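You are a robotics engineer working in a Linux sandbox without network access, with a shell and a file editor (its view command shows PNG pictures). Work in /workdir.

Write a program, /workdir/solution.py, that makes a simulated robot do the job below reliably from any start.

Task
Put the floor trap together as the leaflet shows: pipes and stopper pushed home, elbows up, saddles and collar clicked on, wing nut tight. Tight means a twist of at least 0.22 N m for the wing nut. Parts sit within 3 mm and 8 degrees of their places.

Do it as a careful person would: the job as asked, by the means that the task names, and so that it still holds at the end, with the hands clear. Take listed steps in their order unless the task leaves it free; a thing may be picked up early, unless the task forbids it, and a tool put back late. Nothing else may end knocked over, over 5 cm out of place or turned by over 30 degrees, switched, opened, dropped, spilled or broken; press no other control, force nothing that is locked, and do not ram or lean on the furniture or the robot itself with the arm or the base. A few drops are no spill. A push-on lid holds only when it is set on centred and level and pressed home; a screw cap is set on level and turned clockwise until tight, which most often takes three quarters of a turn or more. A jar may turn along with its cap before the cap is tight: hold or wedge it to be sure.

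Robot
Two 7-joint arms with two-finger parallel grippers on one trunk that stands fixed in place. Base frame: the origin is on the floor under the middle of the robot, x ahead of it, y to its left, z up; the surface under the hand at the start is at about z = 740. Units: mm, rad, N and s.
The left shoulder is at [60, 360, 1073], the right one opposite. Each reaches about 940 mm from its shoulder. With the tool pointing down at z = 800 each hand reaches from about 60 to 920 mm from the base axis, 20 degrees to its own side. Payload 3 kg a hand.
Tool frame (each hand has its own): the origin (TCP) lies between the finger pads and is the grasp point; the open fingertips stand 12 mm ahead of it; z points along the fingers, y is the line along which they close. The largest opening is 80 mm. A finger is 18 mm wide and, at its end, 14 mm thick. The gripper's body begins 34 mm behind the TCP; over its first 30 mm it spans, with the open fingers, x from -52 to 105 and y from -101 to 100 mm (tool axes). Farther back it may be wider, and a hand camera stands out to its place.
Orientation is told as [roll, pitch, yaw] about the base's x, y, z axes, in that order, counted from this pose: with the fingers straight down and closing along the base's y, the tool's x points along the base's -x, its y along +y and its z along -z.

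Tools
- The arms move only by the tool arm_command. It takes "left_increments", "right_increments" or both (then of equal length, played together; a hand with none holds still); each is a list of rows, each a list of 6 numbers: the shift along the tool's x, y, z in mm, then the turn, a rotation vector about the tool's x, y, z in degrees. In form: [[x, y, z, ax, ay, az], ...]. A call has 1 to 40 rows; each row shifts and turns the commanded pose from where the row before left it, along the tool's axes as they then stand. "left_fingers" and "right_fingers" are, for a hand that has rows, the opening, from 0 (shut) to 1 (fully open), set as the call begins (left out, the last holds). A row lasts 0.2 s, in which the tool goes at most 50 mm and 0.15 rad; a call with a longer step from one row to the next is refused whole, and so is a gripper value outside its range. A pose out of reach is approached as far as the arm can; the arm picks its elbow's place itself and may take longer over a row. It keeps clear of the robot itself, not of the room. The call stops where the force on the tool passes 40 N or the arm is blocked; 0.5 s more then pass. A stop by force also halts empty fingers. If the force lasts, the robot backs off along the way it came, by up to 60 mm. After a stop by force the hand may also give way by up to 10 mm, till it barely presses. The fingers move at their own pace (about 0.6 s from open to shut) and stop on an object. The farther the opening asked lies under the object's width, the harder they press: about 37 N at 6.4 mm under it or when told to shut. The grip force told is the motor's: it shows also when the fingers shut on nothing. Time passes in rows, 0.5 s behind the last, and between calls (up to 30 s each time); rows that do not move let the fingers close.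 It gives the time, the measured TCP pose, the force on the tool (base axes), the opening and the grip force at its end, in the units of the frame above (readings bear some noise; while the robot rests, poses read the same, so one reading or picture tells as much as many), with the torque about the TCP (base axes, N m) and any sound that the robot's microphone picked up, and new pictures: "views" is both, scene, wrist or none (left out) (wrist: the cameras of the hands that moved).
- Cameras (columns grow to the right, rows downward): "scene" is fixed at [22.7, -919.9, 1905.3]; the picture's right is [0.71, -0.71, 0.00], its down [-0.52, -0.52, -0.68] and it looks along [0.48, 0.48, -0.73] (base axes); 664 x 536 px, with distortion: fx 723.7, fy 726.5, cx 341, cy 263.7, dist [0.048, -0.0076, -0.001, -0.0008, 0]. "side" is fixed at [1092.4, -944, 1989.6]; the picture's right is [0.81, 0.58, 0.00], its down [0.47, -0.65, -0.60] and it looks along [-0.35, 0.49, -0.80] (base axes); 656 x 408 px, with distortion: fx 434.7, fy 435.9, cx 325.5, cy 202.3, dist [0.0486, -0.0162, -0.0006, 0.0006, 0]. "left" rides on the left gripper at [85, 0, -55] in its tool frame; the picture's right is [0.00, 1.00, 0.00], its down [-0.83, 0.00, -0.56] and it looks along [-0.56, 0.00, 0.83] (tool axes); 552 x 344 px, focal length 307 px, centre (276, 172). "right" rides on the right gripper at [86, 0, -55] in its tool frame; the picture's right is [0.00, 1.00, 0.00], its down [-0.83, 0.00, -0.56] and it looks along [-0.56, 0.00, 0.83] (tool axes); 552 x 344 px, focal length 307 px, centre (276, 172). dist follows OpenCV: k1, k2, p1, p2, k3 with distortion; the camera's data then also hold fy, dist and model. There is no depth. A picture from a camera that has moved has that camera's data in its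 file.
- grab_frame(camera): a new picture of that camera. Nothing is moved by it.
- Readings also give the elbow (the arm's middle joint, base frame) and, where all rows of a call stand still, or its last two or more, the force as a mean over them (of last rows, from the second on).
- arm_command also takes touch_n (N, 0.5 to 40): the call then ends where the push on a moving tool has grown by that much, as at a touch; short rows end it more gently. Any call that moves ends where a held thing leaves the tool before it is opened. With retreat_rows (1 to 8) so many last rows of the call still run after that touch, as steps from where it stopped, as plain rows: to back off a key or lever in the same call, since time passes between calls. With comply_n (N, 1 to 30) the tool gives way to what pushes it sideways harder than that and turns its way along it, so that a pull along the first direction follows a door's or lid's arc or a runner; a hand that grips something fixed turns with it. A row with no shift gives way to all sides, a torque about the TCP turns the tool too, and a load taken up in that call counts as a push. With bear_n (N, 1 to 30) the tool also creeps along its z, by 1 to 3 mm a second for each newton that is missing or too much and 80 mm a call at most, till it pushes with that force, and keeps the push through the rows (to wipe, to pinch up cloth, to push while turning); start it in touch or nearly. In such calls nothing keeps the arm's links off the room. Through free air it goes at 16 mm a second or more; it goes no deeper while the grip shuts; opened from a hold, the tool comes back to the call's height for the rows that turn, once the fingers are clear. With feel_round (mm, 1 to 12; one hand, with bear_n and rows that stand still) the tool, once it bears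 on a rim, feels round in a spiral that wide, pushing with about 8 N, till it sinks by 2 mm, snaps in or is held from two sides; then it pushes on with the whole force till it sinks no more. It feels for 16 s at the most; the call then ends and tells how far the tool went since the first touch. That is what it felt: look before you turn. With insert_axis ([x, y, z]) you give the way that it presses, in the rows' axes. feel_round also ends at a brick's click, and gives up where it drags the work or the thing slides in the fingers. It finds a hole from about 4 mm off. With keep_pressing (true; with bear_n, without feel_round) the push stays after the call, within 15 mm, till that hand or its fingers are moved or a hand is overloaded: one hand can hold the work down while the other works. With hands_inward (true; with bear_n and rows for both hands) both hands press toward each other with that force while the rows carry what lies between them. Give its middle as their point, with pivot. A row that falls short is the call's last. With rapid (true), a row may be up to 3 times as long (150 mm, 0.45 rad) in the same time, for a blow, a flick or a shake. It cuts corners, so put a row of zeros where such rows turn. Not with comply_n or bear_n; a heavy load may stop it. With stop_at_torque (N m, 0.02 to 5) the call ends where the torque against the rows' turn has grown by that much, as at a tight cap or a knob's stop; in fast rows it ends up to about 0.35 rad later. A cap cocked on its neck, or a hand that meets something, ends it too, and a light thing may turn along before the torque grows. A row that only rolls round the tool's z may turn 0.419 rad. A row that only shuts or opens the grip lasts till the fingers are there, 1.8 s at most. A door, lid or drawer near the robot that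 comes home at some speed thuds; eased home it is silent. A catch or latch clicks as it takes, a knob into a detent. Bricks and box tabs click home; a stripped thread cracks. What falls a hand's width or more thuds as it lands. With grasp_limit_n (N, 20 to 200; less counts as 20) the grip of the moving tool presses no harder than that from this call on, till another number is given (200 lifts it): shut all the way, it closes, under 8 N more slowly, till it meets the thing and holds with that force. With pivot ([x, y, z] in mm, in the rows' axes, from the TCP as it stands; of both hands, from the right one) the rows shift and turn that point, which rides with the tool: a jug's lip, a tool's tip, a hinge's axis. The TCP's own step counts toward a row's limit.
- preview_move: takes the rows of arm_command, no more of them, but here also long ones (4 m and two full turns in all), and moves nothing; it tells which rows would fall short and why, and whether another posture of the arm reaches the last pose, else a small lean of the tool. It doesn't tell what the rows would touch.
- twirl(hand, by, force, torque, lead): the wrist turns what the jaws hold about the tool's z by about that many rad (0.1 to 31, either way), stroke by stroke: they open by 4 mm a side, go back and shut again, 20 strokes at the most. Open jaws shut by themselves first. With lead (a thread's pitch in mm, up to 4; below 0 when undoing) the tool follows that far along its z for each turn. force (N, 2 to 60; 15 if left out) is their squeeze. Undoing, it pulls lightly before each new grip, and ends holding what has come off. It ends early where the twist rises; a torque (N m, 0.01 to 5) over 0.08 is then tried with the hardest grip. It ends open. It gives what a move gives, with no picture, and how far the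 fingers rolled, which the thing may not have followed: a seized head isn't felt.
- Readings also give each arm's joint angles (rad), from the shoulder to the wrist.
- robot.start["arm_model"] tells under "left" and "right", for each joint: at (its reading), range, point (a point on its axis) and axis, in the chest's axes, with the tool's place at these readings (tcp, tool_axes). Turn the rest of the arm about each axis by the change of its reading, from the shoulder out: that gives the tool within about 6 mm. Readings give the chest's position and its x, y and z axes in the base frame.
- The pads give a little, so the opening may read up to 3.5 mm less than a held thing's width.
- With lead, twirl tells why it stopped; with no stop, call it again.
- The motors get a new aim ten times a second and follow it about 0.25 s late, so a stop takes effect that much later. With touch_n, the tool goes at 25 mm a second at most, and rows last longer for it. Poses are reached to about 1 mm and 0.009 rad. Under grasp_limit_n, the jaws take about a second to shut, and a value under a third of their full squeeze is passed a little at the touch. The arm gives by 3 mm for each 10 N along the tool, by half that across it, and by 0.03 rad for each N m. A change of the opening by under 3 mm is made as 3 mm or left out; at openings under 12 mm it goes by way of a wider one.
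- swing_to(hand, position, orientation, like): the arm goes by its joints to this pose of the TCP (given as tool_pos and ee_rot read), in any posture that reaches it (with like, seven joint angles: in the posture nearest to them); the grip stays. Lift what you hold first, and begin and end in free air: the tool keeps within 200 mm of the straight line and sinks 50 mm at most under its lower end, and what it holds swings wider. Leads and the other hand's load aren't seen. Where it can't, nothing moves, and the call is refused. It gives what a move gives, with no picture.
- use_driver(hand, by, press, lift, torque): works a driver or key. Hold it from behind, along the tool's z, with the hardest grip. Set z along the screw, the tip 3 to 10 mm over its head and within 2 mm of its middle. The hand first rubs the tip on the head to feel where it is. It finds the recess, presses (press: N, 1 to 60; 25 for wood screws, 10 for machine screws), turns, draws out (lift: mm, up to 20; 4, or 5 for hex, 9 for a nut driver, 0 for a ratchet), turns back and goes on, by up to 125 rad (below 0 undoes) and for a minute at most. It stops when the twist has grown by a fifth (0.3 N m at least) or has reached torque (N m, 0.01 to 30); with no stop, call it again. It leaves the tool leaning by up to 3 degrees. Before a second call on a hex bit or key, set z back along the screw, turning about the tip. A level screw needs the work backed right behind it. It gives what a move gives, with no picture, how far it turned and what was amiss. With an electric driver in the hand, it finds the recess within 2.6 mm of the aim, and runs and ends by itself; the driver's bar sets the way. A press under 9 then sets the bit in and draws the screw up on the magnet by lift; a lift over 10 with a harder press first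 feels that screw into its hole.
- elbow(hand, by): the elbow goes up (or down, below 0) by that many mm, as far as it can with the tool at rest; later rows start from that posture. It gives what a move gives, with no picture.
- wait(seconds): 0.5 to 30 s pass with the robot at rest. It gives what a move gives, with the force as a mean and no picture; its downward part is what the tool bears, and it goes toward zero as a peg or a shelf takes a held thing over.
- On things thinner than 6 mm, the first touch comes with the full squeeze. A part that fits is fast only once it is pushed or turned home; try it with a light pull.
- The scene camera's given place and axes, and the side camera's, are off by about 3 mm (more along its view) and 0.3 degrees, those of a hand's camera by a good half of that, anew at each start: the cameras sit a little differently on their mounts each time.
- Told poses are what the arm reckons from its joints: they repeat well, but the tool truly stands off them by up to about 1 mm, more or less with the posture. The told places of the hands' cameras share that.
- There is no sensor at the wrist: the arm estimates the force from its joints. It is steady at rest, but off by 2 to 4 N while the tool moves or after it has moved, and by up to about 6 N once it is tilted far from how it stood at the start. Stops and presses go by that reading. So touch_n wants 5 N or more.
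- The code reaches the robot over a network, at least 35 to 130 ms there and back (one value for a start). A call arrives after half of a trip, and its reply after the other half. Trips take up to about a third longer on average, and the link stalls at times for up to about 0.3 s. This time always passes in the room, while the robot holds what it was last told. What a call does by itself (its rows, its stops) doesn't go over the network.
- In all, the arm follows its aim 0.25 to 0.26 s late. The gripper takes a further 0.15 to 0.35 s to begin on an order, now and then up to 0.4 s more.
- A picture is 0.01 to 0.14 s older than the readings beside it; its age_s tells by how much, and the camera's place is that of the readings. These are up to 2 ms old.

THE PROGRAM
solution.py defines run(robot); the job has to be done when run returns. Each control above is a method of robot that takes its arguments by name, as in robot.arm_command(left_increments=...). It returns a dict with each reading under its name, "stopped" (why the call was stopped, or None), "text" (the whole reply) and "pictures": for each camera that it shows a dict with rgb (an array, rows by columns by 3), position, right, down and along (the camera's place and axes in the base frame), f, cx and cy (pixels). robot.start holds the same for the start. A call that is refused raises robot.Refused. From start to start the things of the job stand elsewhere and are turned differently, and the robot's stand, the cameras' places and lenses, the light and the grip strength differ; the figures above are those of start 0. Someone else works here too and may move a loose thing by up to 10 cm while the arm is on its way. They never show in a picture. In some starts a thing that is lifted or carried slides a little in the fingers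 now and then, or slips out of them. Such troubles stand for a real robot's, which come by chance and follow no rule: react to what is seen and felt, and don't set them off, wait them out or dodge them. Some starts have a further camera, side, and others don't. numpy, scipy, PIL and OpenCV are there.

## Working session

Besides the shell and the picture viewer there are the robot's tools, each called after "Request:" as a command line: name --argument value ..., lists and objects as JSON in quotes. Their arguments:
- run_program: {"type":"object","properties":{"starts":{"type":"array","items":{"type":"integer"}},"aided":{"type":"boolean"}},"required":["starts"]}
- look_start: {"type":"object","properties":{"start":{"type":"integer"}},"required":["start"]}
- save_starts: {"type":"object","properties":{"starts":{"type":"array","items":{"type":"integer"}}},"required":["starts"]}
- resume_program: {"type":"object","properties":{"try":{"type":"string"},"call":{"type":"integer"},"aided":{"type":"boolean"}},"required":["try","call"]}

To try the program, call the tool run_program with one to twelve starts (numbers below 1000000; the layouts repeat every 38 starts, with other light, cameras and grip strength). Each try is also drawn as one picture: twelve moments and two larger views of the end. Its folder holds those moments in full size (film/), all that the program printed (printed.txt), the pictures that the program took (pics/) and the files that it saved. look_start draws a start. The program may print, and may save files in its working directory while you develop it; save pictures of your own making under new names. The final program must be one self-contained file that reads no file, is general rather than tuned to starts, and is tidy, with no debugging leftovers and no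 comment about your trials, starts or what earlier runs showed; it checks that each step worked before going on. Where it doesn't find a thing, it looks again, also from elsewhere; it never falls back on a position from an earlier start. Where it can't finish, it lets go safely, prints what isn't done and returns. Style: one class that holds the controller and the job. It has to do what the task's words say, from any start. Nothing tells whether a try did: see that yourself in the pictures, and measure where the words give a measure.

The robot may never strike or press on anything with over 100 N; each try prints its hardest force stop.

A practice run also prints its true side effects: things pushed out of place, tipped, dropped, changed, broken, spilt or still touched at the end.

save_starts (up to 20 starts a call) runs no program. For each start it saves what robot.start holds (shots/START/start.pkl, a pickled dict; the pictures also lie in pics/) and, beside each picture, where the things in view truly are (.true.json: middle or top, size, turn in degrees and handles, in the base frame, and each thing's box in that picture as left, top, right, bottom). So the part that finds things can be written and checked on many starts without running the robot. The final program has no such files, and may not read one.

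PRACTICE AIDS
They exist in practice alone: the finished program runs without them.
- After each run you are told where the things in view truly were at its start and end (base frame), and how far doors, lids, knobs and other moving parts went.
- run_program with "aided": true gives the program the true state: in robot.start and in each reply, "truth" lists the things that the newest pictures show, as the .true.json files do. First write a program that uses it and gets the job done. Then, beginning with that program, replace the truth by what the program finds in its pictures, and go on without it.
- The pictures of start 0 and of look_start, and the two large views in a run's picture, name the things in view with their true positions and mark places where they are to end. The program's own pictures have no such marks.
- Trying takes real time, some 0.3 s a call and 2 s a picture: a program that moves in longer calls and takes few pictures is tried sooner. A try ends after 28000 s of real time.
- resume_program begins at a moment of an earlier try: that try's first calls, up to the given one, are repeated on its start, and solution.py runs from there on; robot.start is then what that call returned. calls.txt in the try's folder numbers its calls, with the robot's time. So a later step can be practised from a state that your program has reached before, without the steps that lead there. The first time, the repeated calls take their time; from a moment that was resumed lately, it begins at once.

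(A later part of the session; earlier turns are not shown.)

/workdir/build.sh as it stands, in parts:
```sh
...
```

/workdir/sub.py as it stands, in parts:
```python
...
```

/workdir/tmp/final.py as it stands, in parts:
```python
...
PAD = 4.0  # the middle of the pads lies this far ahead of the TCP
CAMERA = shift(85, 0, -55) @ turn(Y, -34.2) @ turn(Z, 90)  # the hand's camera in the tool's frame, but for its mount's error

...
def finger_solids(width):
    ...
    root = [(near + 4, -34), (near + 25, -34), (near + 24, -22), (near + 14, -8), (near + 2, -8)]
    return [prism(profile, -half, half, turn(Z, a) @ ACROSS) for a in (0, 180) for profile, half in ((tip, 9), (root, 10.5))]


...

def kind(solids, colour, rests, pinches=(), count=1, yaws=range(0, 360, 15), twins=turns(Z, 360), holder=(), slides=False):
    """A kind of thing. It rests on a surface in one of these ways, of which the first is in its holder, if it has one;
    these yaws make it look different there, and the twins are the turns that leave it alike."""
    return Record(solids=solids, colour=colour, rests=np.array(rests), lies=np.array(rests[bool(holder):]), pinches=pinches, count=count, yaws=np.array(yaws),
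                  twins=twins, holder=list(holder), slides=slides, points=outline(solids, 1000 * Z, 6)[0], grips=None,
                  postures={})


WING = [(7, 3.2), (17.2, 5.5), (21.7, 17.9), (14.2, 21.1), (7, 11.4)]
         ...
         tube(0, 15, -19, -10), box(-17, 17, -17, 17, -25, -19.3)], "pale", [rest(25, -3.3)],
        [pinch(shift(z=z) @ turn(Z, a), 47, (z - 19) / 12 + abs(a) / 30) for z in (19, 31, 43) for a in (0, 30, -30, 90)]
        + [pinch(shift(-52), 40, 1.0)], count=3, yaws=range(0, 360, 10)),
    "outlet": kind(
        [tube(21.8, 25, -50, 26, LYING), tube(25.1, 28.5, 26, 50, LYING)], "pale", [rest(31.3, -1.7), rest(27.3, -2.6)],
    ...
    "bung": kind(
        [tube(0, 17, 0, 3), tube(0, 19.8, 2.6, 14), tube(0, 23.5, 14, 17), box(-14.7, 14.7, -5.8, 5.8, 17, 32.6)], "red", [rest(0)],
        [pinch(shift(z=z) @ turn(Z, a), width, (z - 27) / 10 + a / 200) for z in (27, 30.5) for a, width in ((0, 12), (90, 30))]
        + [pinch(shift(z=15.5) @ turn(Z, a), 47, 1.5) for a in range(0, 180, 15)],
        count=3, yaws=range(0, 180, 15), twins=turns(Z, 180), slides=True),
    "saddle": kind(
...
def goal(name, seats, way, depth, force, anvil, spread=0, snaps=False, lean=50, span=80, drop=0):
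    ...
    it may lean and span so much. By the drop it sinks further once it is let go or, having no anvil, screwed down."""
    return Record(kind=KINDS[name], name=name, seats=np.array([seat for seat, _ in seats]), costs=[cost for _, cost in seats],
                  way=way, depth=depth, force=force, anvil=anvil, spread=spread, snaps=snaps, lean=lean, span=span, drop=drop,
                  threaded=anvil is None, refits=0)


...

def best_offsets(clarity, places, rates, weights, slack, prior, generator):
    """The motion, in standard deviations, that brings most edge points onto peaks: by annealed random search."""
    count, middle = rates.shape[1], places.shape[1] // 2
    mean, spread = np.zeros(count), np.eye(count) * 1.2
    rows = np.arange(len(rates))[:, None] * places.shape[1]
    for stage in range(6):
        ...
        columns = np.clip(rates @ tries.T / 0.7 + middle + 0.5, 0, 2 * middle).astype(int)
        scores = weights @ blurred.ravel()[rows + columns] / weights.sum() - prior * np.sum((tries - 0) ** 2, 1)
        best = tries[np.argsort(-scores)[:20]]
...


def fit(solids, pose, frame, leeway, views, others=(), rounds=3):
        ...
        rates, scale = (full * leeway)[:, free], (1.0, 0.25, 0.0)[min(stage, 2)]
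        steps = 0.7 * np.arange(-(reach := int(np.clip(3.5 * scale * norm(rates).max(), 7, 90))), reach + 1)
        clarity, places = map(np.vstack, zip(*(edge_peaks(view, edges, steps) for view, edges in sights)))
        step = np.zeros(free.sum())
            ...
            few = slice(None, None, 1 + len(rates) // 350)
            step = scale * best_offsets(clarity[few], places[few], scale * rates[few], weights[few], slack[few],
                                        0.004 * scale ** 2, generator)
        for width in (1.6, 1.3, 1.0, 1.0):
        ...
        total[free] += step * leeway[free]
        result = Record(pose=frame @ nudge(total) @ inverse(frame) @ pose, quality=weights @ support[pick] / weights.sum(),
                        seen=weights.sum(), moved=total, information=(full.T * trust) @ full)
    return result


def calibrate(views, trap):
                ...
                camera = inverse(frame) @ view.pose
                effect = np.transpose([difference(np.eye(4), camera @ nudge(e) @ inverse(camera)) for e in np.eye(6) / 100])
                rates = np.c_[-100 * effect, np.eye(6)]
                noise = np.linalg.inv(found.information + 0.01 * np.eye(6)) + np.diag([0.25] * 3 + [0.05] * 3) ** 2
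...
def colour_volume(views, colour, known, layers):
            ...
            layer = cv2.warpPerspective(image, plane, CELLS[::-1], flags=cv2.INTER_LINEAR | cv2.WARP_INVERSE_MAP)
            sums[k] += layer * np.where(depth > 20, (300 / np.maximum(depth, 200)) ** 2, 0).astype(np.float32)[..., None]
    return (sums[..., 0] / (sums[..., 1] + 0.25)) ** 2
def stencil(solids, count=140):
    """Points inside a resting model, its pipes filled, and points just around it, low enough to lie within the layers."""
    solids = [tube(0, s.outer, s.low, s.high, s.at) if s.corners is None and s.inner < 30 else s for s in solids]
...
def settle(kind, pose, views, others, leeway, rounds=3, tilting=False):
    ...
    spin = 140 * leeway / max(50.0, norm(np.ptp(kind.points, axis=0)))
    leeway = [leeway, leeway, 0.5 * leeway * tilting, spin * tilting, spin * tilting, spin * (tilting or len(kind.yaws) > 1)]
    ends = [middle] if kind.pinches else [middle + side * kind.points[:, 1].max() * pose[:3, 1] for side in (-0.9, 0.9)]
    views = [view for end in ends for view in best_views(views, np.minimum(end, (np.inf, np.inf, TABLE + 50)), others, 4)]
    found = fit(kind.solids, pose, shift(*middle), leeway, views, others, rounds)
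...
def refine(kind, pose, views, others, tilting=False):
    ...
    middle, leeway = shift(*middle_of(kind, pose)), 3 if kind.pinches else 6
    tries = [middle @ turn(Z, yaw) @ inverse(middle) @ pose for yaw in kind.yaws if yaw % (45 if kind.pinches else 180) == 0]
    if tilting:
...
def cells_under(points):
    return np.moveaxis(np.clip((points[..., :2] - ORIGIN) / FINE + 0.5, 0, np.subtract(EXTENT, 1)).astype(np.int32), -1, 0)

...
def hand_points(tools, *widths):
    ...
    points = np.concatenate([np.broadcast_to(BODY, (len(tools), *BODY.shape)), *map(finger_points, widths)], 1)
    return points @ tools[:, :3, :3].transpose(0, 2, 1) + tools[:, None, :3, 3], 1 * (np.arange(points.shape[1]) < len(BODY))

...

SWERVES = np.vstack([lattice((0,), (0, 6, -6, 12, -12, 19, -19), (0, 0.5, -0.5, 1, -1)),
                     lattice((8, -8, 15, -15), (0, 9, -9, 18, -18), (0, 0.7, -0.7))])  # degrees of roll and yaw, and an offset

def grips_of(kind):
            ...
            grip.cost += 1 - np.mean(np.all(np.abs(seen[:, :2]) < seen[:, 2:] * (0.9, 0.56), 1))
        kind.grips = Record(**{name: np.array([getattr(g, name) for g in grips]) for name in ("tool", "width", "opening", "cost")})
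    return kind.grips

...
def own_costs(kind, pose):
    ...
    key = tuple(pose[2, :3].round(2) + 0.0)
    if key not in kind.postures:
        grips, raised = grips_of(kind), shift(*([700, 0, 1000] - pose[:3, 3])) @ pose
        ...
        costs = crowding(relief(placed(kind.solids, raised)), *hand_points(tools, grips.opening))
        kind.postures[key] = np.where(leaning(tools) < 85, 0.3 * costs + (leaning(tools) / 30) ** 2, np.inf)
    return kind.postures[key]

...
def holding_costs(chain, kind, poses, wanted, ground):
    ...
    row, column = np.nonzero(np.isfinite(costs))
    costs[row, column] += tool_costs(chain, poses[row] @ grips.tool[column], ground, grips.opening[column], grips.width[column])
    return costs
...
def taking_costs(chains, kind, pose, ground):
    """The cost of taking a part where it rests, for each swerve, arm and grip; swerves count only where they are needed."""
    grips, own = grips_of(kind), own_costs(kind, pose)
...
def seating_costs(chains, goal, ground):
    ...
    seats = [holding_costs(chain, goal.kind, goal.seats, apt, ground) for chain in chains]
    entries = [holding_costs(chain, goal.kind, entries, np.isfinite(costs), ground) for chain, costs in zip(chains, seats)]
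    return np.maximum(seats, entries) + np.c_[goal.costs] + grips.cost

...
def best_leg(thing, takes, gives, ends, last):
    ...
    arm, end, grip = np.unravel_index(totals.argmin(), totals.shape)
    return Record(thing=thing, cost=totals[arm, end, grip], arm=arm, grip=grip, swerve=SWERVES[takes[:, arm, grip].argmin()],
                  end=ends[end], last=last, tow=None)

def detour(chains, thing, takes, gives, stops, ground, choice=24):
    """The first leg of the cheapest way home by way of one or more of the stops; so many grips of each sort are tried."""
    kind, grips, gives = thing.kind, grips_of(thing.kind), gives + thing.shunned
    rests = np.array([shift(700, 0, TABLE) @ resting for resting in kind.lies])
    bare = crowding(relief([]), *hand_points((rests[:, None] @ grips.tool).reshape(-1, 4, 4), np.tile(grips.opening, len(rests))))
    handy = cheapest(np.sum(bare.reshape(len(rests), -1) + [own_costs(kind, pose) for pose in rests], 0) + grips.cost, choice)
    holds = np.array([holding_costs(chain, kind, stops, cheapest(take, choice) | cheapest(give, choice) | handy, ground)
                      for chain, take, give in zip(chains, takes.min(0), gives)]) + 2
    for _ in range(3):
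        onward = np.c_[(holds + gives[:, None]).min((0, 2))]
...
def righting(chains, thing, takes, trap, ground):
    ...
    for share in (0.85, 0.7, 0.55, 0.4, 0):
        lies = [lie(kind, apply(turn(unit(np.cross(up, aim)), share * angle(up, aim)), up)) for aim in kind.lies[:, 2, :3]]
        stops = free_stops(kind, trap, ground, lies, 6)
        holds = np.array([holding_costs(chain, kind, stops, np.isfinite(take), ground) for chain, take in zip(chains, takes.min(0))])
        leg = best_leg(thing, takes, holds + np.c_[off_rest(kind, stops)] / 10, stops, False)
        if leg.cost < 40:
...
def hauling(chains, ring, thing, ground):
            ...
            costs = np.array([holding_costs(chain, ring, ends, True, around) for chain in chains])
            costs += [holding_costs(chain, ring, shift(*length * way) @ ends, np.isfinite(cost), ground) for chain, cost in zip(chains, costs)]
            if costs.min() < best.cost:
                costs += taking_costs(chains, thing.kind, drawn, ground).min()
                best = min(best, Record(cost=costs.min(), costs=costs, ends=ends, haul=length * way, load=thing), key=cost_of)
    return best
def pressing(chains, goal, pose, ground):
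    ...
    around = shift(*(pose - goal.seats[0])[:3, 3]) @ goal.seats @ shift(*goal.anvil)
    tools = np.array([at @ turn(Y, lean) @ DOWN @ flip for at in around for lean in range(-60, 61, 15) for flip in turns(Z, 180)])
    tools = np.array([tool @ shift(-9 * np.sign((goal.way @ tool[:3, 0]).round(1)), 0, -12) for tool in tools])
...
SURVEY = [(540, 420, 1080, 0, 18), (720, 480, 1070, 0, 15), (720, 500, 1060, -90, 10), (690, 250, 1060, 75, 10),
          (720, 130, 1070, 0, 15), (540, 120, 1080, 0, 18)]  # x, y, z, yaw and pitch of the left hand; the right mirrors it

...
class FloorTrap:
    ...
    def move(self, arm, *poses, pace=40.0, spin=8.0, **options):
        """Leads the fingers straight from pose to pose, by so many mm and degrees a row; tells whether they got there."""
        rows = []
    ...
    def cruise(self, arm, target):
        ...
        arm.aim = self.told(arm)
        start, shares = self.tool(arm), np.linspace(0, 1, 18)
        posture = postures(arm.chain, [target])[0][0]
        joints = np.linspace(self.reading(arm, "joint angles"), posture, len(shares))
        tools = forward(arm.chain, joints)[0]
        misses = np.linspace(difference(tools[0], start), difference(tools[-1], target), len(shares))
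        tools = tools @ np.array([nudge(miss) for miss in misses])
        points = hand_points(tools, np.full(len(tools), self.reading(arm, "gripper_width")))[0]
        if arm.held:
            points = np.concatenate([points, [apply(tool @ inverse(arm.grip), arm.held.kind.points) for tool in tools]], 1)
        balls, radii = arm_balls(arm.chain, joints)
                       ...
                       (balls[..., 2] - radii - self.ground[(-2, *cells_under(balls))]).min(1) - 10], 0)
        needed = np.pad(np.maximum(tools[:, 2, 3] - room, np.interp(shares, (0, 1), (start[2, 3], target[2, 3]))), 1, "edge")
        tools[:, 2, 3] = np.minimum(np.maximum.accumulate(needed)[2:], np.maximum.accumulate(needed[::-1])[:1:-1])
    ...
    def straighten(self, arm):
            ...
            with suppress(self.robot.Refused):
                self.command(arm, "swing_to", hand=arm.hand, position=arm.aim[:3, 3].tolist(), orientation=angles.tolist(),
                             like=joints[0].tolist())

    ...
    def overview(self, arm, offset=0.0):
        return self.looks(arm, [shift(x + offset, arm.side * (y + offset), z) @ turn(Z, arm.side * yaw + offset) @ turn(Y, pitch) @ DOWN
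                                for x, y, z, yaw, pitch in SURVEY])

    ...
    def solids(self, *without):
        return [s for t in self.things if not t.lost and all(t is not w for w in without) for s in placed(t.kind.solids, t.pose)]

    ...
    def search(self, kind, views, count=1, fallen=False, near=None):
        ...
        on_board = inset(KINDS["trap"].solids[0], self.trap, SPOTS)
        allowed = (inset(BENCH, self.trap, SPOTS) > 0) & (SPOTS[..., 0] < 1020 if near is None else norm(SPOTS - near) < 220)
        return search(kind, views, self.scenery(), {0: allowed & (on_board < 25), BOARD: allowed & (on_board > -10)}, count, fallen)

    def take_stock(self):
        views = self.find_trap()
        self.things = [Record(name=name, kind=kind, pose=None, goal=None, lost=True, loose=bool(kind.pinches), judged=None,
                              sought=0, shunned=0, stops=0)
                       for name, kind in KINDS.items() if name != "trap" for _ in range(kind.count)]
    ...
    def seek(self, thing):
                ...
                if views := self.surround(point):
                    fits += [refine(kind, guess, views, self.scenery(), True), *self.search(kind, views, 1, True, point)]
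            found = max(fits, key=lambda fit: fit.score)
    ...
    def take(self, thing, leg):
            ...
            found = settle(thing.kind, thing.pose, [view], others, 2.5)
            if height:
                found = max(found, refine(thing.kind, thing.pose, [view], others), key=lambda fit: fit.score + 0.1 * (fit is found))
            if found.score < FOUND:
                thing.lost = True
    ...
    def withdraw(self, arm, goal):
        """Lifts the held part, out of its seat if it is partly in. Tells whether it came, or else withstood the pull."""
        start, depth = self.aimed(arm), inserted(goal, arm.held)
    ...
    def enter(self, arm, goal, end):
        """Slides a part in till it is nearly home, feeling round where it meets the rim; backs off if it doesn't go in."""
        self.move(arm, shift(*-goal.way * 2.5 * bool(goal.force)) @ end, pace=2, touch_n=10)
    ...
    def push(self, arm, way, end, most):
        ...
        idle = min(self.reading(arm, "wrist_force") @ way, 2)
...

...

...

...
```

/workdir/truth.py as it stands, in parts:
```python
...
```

```bash
cd /workdir && cat > e20.py <<'E'
from sub import sub
sub(2,"""CAMERA = shift(85, 0, -55) @ turn(Y, -34.2) @ turn(Z, 90)  # the hand's camera in the tool's frame, but for its mount's error""",
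"""CAMERA = shift(85, 0, -55) @ turn(Y, -34.2) @ turn(Z, 90)  # the hand's camera in the tool's frame, as designed""")
sub(3,"""    return [prism(profile, -half, half, turn(Z, a) @ ACROSS) for a in (0, 180) for profile, half in ((tip, 9), (root, 10.5))]""",
"""    return [prism(profile, -half, half, turn(Z, a) @ ACROSS)
            for a in (0, 180) for profile, half in ((tip, 9), (root, 10.5))]""")
sub(3,'''def kind(solids, colour, rests, pinches=(), count=1, yaws=range(0, 360, 15), twins=turns(Z, 360), holder=(), slides=False):
    """A kind of thing. It rests on a surface in one of these ways, of which the first is in its holder, if it has one;
    these yaws make it look different there, and the twins are the turns that leave it alike."""
    return Record(solids=solids, colour=colour, rests=np.array(rests), lies=np.array(rests[bool(holder):]), pinches=pinches, count=count, yaws=np.array(yaws),
                  twins=twins, holder=list(holder), slides=slides, points=outline(solids, 1000 * Z, 6)[0], grips=None,
                  postures={})''','''def kind(solids, colour, rests, pinches=(), count=1, yaws=range(0, 360, 15), twins=turns(Z, 360), holder=(),
         slides=False):
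    """A kind of thing. It rests on a surface in one of these ways, of which the first is in its holder, if it has one;
    these yaws make it look different there, and the twins are the turns that leave it alike. One that slides is light
    enough for the shutting fingers to draw it into line."""
    return Record(solids=solids, colour=colour, rests=np.array(rests), lies=np.array(rests[bool(holder):]),
                  pinches=pinches, count=count, yaws=np.array(yaws), twins=twins, holder=list(holder), slides=slides,
                  points=outline(solids, 1000 * Z, 6)[0], grips=None, own_costs={})''')
sub(6,"if key not in kind.postures:","if key not in kind.own_costs:")
sub(6,"kind.postures[key] = np","kind.own_costs[key] = np")
sub(6,"return kind.postures[key]","return kind.own_costs[key]")
sub(3,"""        [pinch(shift(z=z) @ turn(Z, a), 47, (z - 19) / 12 + abs(a) / 30) for z in (19, 31, 43) for a in (0, 30, -30, 90)]
        + [pinch(shift(-52), 40, 1.0)], count=3, yaws=range(0, 360, 10)),""","""        [pinch(shift(z=z) @ turn(Z, a), 47, (z - 19) / 12 + abs(a) / 30)
         for z in (19, 31, 43) for a in (0, 30, -30, 90)] + [pinch(shift(-52), 40, 1.0)],
        count=3, yaws=range(0, 360, 10)),""")
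sub(3,"""box(-14.7, 14.7, -5.8, 5.8, 17, 32.6)], "red", [rest(0)],
        [pinch(shift(z=z) @ turn(Z, a), width, (z - 27) / 10 + a / 200) for z in (27, 30.5) for a, width in ((0, 12), (90, 30))]""",
"""box(-14.7, 14.7, -5.8, 5.8, 17, 32.6)],
        "red", [rest(0)],
        [pinch(shift(z=z) @ turn(Z, a), width, (z - 27) / 10 + a / 200)
         for z in (27, 30.5) for a, width in ((0, 12), (90, 30))]""")
sub(3,"""    return Record(kind=KINDS[name], name=name, seats=np.array([seat for seat, _ in seats]), costs=[cost for _, cost in seats],
                  way=way, depth=depth, force=force, anvil=anvil, spread=spread, snaps=snaps, lean=lean, span=span, drop=drop,
                  threaded=anvil is None, refits=0)""","""    poses, costs = zip(*seats)
    return Record(kind=KINDS[name], name=name, seats=np.array(poses), costs=list(costs), way=way, depth=depth,
                  force=force, anvil=anvil, spread=spread, snaps=snaps, lean=lean, span=span, drop=drop,
                  threaded=anvil is None, refits=0)""")
sub(4,"def best_offsets(clarity, places, rates, weights, slack, prior, generator):","def best_offsets(clarity, rates, weights, prior, generator):")
sub(4,"count, middle = rates.shape[1], places.shape[1] // 2","count, middle = rates.shape[1], clarity.shape[1] // 2")
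sub(4,"rows = np.arange(len(rates))[:, None] * places.shape[1]","rows = np.arange(len(rates))[:, None] * clarity.shape[1]")
sub(4,"np.sum((tries - 0) ** 2, 1)","np.sum(tries ** 2, 1)")
sub(4,"""best_offsets(clarity[few], places[few], scale * rates[few], weights[few], slack[few],
                                        0.004 * scale ** 2, generator)""","""best_offsets(clarity[few], scale * rates[few], weights[few], 0.004 * scale ** 2, generator)""")
sub(4,"""        steps = 0.7 * np.arange(-(reach := int(np.clip(3.5 * scale * norm(rates).max(), 7, 90))), reach + 1)
""","""        reach = int(np.clip(3.5 * scale * norm(rates).max(), 7, 90))
        steps = 0.7 * np.arange(-reach, reach + 1)
""")
sub(4,"""        result = Record(pose=frame @ nudge(total) @ inverse(frame) @ pose, quality=weights @ support[pick] / weights.sum(),
                        seen=weights.sum(), moved=total, information=(full.T * trust) @ full)""",
"""        result = Record(pose=frame @ nudge(total) @ inverse(frame) @ pose, moved=total, seen=weights.sum(),
                        quality=weights @ support[pick] / weights.sum(), information=(full.T * trust) @ full)""")
sub(4,"""                effect = np.transpose([difference(np.eye(4), camera @ nudge(e) @ inverse(camera)) for e in np.eye(6) / 100])
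                rates = np.c_[-100 * effect, np.eye(6)]""","""                effects = [difference(np.eye(4), camera @ nudge(e) @ inverse(camera)) for e in np.eye(6) / 100]
                rates = np.c_[-100 * np.transpose(effects), np.eye(6)]""")
sub(5,"""            sums[k] += layer * np.where(depth > 20, (300 / np.maximum(depth, 200)) ** 2, 0).astype(np.float32)[..., None]""",
"""            nearness = np.where(depth > 20, (300 / np.maximum(depth, 200)) ** 2, 0)
            sums[k] += layer * nearness.astype(np.float32)[..., None]""")
sub(5,'''"""Points inside a resting model, its pipes filled, and points just around it, low enough to lie within the layers."""''',
'''"""Points inside a resting model, its pipes filled, and points just around it, all within the layers."""''')
sub(5,"""    leeway = [leeway, leeway, 0.5 * leeway * tilting, spin * tilting, spin * tilting, spin * (tilting or len(kind.yaws) > 1)]
""","""    turning = tilting or len(kind.yaws) > 1
    leeway = [leeway, leeway, 0.5 * leeway * tilting, spin * tilting, spin * tilting, spin * turning]
""")
sub(5,"""    views = [view for end in ends for view in best_views(views, np.minimum(end, (np.inf, np.inf, TABLE + 50)), others, 4)]""",
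"""    ends = np.minimum(ends, (np.inf, np.inf, TABLE + 50))
    views = [view for end in ends for view in best_views(views, end, others, 4)]""")
sub(5,"""    tries = [middle @ turn(Z, yaw) @ inverse(middle) @ pose for yaw in kind.yaws if yaw % (45 if kind.pinches else 180) == 0]""",
"""    yaws = kind.yaws[kind.yaws % (45 if kind.pinches else 180) == 0]
    tries = [middle @ turn(Z, yaw) @ inverse(middle) @ pose for yaw in yaws]""")
sub(6,"""    return np.moveaxis(np.clip((points[..., :2] - ORIGIN) / FINE + 0.5, 0, np.subtract(EXTENT, 1)).astype(np.int32), -1, 0)""",
"""    cells = np.clip((points[..., :2] - ORIGIN) / FINE + 0.5, 0, np.subtract(EXTENT, 1))
    return np.moveaxis(cells.astype(np.int32), -1, 0)""")
sub(6,"""    return points @ tools[:, :3, :3].transpose(0, 2, 1) + tools[:, None, :3, 3], 1 * (np.arange(points.shape[1]) < len(BODY))""",
"""    margins = 1 * (np.arange(points.shape[1]) < len(BODY))
    return points @ tools[:, :3, :3].transpose(0, 2, 1) + tools[:, None, :3, 3], margins""")
sub(6,"""SWERVES = np.vstack([lattice((0,), (0, 6, -6, 12, -12, 19, -19), (0, 0.5, -0.5, 1, -1)),
                     lattice((8, -8, 15, -15), (0, 9, -9, 18, -18), (0, 0.7, -0.7))])  # degrees of roll and yaw, and an offset""",
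"""SWERVES = np.vstack([lattice((0,), (0, 6, -6, 12, -12, 19, -19), (0, 0.5, -0.5, 1, -1)),  # roll, yaw and offset
                     lattice((8, -8, 15, -15), (0, 9, -9, 18, -18), (0, 0.7, -0.7))])""")
sub(6,"""        kind.grips = Record(**{name: np.array([getattr(g, name) for g in grips]) for name in ("tool", "width", "opening", "cost")})""",
"""        kind.grips = Record(**{name: np.array([getattr(g, name) for g in grips])
                               for name in ("tool", "width", "opening", "cost")})""")
sub(6,"""    costs[row, column] += tool_costs(chain, poses[row] @ grips.tool[column], ground, grips.opening[column], grips.width[column])""",
"""    tools = poses[row] @ grips.tool[column]
    costs[row, column] += tool_costs(chain, tools, ground, grips.opening[column], grips.width[column])""")
sub(6,'''"""The cost of taking a part where it rests, for each swerve, arm and grip; swerves count only where they are needed."""''',
'''"""The cost of taking a part where it rests, for each swerve, arm and grip; swerves are tried only when needed."""''')
sub(6,"""    entries = [holding_costs(chain, goal.kind, entries, np.isfinite(costs), ground) for chain, costs in zip(chains, seats)]""",
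"""    entries = [holding_costs(chain, goal.kind, entries, np.isfinite(costs), ground)
               for chain, costs in zip(chains, seats)]""")
sub(6,"""    return Record(thing=thing, cost=totals[arm, end, grip], arm=arm, grip=grip, swerve=SWERVES[takes[:, arm, grip].argmin()],
                  end=ends[end], last=last, tow=None)""","""    return Record(thing=thing, cost=totals[arm, end, grip], arm=arm, grip=grip, end=ends[end], last=last, tow=None,
                  swerve=SWERVES[takes[:, arm, grip].argmin()])""")
sub(6,'''"""The first leg of the cheapest way home by way of one or more of the stops; so many grips of each sort are tried."""''',
'''"""The first leg of the cheapest way home by one or more of the stops; so many grips of each sort are tried."""''')
sub(6,"""    bare = crowding(relief([]), *hand_points((rests[:, None] @ grips.tool).reshape(-1, 4, 4), np.tile(grips.opening, len(rests))))
    handy = cheapest(np.sum(bare.reshape(len(rests), -1) + [own_costs(kind, pose) for pose in rests], 0) + grips.cost, choice)
    holds = np.array([holding_costs(chain, kind, stops, cheapest(take, choice) | cheapest(give, choice) | handy, ground)
                      for chain, take, give in zip(chains, takes.min(0), gives)]) + 2
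""","""    bare = relief([])
    alone = sum(crowding(bare, *hand_points(pose @ grips.tool, grips.opening)) + own_costs(kind, pose) for pose in rests)
    wanted = [cheapest(take, choice) | cheapest(give, choice) | cheapest(alone + grips.cost, choice)
              for take, give in zip(takes.min(0), gives)]
    holds = np.array([holding_costs(chain, kind, stops, tried, ground) for chain, tried in zip(chains, wanted)]) + 2
""")
sub(6,"""    rests = np.array([shift(700, 0, TABLE) @ resting for resting in kind.lies])
    bare = relief([])
    alone = sum(crowding(bare, *hand_points(pose @ grips.tool, grips.opening)) + own_costs(kind, pose) for pose in rests)
""","""    lies, bare = shift(700, 0, TABLE) @ kind.lies, relief([])
    alone = sum(crowding(bare, *hand_points(pose @ grips.tool, grips.opening)) + own_costs(kind, pose) for pose in lies)
""")
sub(6,"""        lies = [lie(kind, apply(turn(unit(np.cross(up, aim)), share * angle(up, aim)), up)) for aim in kind.lies[:, 2, :3]]
        stops = free_stops(kind, trap, ground, lies, 6)
        holds = np.array([holding_costs(chain, kind, stops, np.isfinite(take), ground) for chain, take in zip(chains, takes.min(0))])
""","""        ups = [apply(turn(unit(np.cross(up, aim)), share * angle(up, aim)), up) for aim in kind.lies[:, 2, :3]]
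        stops = free_stops(kind, trap, ground, [lie(kind, tipped) for tipped in ups], 6)
        holds = np.array([holding_costs(chain, kind, stops, np.isfinite(take), ground)
                          for chain, take in zip(chains, takes.min(0))])
""")
sub(6,"""            costs += [holding_costs(chain, ring, shift(*length * way) @ ends, np.isfinite(cost), ground) for chain, cost in zip(chains, costs)]""",
"""            costs += [holding_costs(chain, ring, shift(*length * way) @ ends, np.isfinite(cost), ground)
                      for chain, cost in zip(chains, costs)]""")
sub(6,"""                best = min(best, Record(cost=costs.min(), costs=costs, ends=ends, haul=length * way, load=thing), key=cost_of)""",
"""                tow = Record(cost=costs.min(), costs=costs, ends=ends, haul=length * way, load=thing)
                best = min(best, tow, key=cost_of)""")
sub(6,"""    tools = np.array([at @ turn(Y, lean) @ DOWN @ flip for at in around for lean in range(-60, 61, 15) for flip in turns(Z, 180)])""",
"""    tools = [at @ turn(Y, lean) @ DOWN @ flip for at in around for lean in range(-60, 61, 15) for flip in turns(Z, 180)]""")
sub(7,"""(540, 120, 1080, 0, 18)]  # x, y, z, yaw and pitch of the left hand; the right mirrors it""","""(540, 120, 1080, 0, 18)]  # the left hand's x, y, z, yaw and pitch; the right mirrors it""")
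sub(7,'''"""Leads the fingers straight from pose to pose, by so many mm and degrees a row; tells whether they got there."""''',
'''"""Leads the fingers straight from pose to pose, so many mm and degrees a row; tells whether they got there."""''')
sub(7,"""            points = np.concatenate([points, [apply(tool @ inverse(arm.grip), arm.held.kind.points) for tool in tools]], 1)""",
"""            load = apply(inverse(arm.grip), arm.held.kind.points)
            points = np.concatenate([points, [apply(tool, load) for tool in tools]], 1)""")
sub(7,"""        needed = np.pad(np.maximum(tools[:, 2, 3] - room, np.interp(shares, (0, 1), (start[2, 3], target[2, 3]))), 1, "edge")""",
"""        needed = np.pad(np.maximum(tools[:, 2, 3] - room, np.linspace(start[2, 3], target[2, 3], len(tools))), 1, "edge")""")
sub(7,"""        needed = np.pad(np.maximum(tools[:, 2, 3] - room, np.linspace(start[2, 3], target[2, 3], len(tools))), 1, "edge")""",
"""        needed = np.pad(np.maximum(tools[:, 2, 3] - room, np.linspace(start[2, 3], target[2, 3], count)), 1, "edge")""")
sub(7,"start, shares = self.tool(arm), np.linspace(0, 1, 18)","start, count = self.tool(arm), 18")
sub(7,"""posture, len(shares))""","""posture, count)""")
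sub(7,"""difference(tools[-1], target), len(shares))""","""difference(tools[-1], target), count)""")
sub(7,"""hand_points(tools, np.full(len(tools), self.reading(arm, "gripper_width")))[0]""","""hand_points(tools, np.full(count, self.reading(arm, "gripper_width")))[0]""")
sub(7,"""position=arm.aim[:3, 3].tolist(), orientation=angles.tolist(),
                             like=joints[0].tolist())""","""position=arm.aim[:3, 3].tolist(),
                             orientation=angles.tolist(), like=joints[0].tolist())""")
sub(7,"""        return self.looks(arm, [shift(x + offset, arm.side * (y + offset), z) @ turn(Z, arm.side * yaw + offset) @ turn(Y, pitch) @ DOWN
                                for x, y, z, yaw, pitch in SURVEY])""","""        return self.looks(arm, [shift(x + offset, arm.side * (y + offset), z) @ turn(Z, arm.side * yaw + offset)
                                @ turn(Y, pitch) @ DOWN for x, y, z, yaw, pitch in SURVEY])""")
sub(7,"""        return [s for t in self.things if not t.lost and all(t is not w for w in without) for s in placed(t.kind.solids, t.pose)]""",
"""        things = [thing for thing in self.things if not thing.lost and all(thing is not other for other in without)]
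        return [solid for thing in things for solid in placed(thing.kind.solids, thing.pose)]""")
sub(7,"""        allowed = (inset(BENCH, self.trap, SPOTS) > 0) & (SPOTS[..., 0] < 1020 if near is None else norm(SPOTS - near) < 220)
        return search(kind, views, self.scenery(), {0: allowed & (on_board < 25), BOARD: allowed & (on_board > -10)}, count, fallen)""",
"""        allowed = inset(BENCH, self.trap, SPOTS) > 0
        allowed &= SPOTS[..., 0] < 1020 if near is None else norm(SPOTS - near) < 220
        floors = {0: allowed & (on_board < 25), BOARD: allowed & (on_board > -10)}
        return search(kind, views, self.scenery(), floors, count, fallen)""")
sub(7,"""lost=True, loose=bool(kind.pinches), judged=None,
                              sought=0,""","""lost=True, loose=bool(kind.pinches),
                              judged=None, sought=0,""")
sub(7,"""                    fits += [refine(kind, guess, views, self.scenery(), True), *self.search(kind, views, 1, True, point)]""",
"""                    fits.append(refine(kind, guess, views, self.scenery(), True))
                    fits += self.search(kind, views, 1, True, point)""")
sub(7,"""            if height:
                found = max(found, refine(thing.kind, thing.pose, [view], others), key=lambda fit: fit.score + 0.1 * (fit is found))
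""","""            if height and (turned := refine(thing.kind, thing.pose, [view], others)).score > found.score + 0.1:
                found = turned
""")
sub(7,'''"""Lifts the held part, out of its seat if it is partly in. Tells whether it came, or else withstood the pull."""''',
'''"""Lifts the held part, out of its seat if it is partly in. Tells whether it came or withstood the pull."""''')
sub(7,'''"""Slides a part in till it is nearly home, feeling round where it meets the rim; backs off if it doesn't go in."""''',
'''"""Slides a part nearly home, feeling round where it meets the rim; backs off if it doesn't go in."""''')
sub(7,'''"""Pushes, a little harder each time, till something snaps, the force is reached or the fingers slide past the end."""''',
'''"""Pushes harder and harder till something snaps, the force is reached or the fingers slide past the end."""''')
sub(7,"""            return self.move(arm, *(shift(*nut[:3, 3]) @ turn(Z, -share * degrees) @ shift(*share * rise * Z - nut[:3, 3])
                                    @ nut @ grip for share in shares), spin=20, **options)""",
"""            poses = [shift(*nut[:3, 3] + share * rise * Z) @ turn(Z, -share * degrees) @ shift(*-nut[:3, 3]) @ nut
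                     for share in shares]
            return self.move(arm, *(pose @ grip for pose in poses), spin=20, **options)""")
sub(7,"""        return detour(self.chains, thing, takes, seating_costs(self.chains, goal, self.ground).min(1), np.array(stops), later)""",
"""        gives = seating_costs(self.chains, goal, self.ground).min(1)
        return detour(self.chains, thing, takes, gives, np.array(stops), later)""")
sub(7,"""        return self.route(thing, goal.seats, seating_costs(self.chains, goal, self.map_without(thing, *without)), *without)""",
"""        costs = seating_costs(self.chains, goal, self.map_without(thing, *without))
        return self.route(thing, goal.seats, costs, *without)""")
sub(7,"""                now, then = (taking_costs(self.chains, thing.kind, thing.pose, relief(built + more)).min() for more in ([], before))""",
"""                now, then = (taking_costs(self.chains, thing.kind, thing.pose, relief(built + more)).min()
                             for more in ([], before))""")
sub(7,"""                if planner(thing, other).cost < min(leg.cost - 15, 99) and np.isfinite((away := self.aside(other)).cost):
                    return away""","""                eased = planner(thing, other).cost < min(leg.cost - 15, 99)
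                if eased and np.isfinite((away := self.aside(other)).cost):
                    return away""")
E
python3 e20.py && cat src/p[1-7]*.py > tmp/final.py && awk 'length>120' tmp/final.py; wc tmp/final.py; grep -n "postures" t4*.py lab.py | head -5
cat > tmp/unused.py <<'E'
import ast,re,sys
src=open('/workdir/tmp/final.py').read();t=ast.parse(src)
names=[n.id for n in ast.walk(t) if isinstance(n,ast.Name) and isinstance(n.ctx,ast.Load)]+[n.attr for n in ast.walk(t) if isinstance(n,ast.Attribute) and isinstance(n.ctx,ast.Load)]
for n in ast.walk(t):
    if isinstance(n,(ast.FunctionDef,ast.ClassDef)) and n.name not in names:print('unused def',n.name)
    if isinstance(n,ast.FunctionDef):
        loads={m.id for m in ast.walk(n) if isinstance(m,ast.Name) and isinstance(m.ctx,ast.Load)}
        st={m.id for m in ast.walk(n) if isinstance(m,ast.Name) and isinstance(m.ctx,ast.Store)}|{a.arg for a in n.args.args}
        u=st-loads-{'_','self'}
        if u:print(n.name,u)
    if isinstance(n,ast.Call) and getattr(n.func,'id','')=='Record':
        for k in n.keywords:
            if k.arg and k.arg not in names and '"%s"'%k.arg not in src:print('field',k.arg)
for n in t.body:
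    if isinstance(n,ast.Assign):
        for m in ast.walk(n):
            if isinstance(m,ast.Name) and isinstance(m.ctx,ast.Store) and m.id not in names:print('global',m.id)
E
python3 tmp/unused.py
```

```text
          (720, 130, 1070, 0, 15), (540, 120, 1080, 0, 18)]  # the left hand's x, y, z, yaw and pitch; the right mirrors it
 1726 11399 91101 tmp/final.py
unused def run
unused def __init__
```

```bash
cd /workdir && export OMP_NUM_THREADS=1 && python3 - <<'E'
from sub import sub
sub(7,"""SURVEY = [(540, 420, 1080, 0, 18), (720, 480, 1070, 0, 15), (720, 500, 1060, -90, 10), (690, 250, 1060, 75, 10),
          (720, 130, 1070, 0, 15), (540, 120, 1080, 0, 18)]  # the left hand's x, y, z, yaw and pitch; the right mirrors it""",
"""SURVEY = [  # the x, y, z, yaw and pitch from which the left hand looks over the bench; the right mirrors it
    (540, 420, 1080, 0, 18), (720, 480, 1070, 0, 15), (720, 500, 1060, -90, 10), (690, 250, 1060, 75, 10),
    (720, 130, 1070, 0, 15), (540, 120, 1080, 0, 18)]""")
E
(timeout 400 python3 t9.py 0 2 4 6 > tmp/n1.txt 2>&1 &  timeout 400 python3 t9.py 1 7 21 33 > tmp/n2.txt 2>&1; wait); for s in 0 2 4 6 1 7 21 33; do a=$(cat tmp/n1.txt tmp/n2.txt | grep "^ *$s (" | sed 's/ t[0-9]* *$//' | md5sum); b=$(cat tmp/m1.txt tmp/m2.txt | grep "^ *$s (" | sed 's/ t[0-9]* *$//' | md5sum); [ "$a" = "$b" ] && echo same $s || echo DIFF $s; done; ./build.sh
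```

```text
same 0
same 2
same 4
same 6
same 1
same 7
same 21
same 33
```

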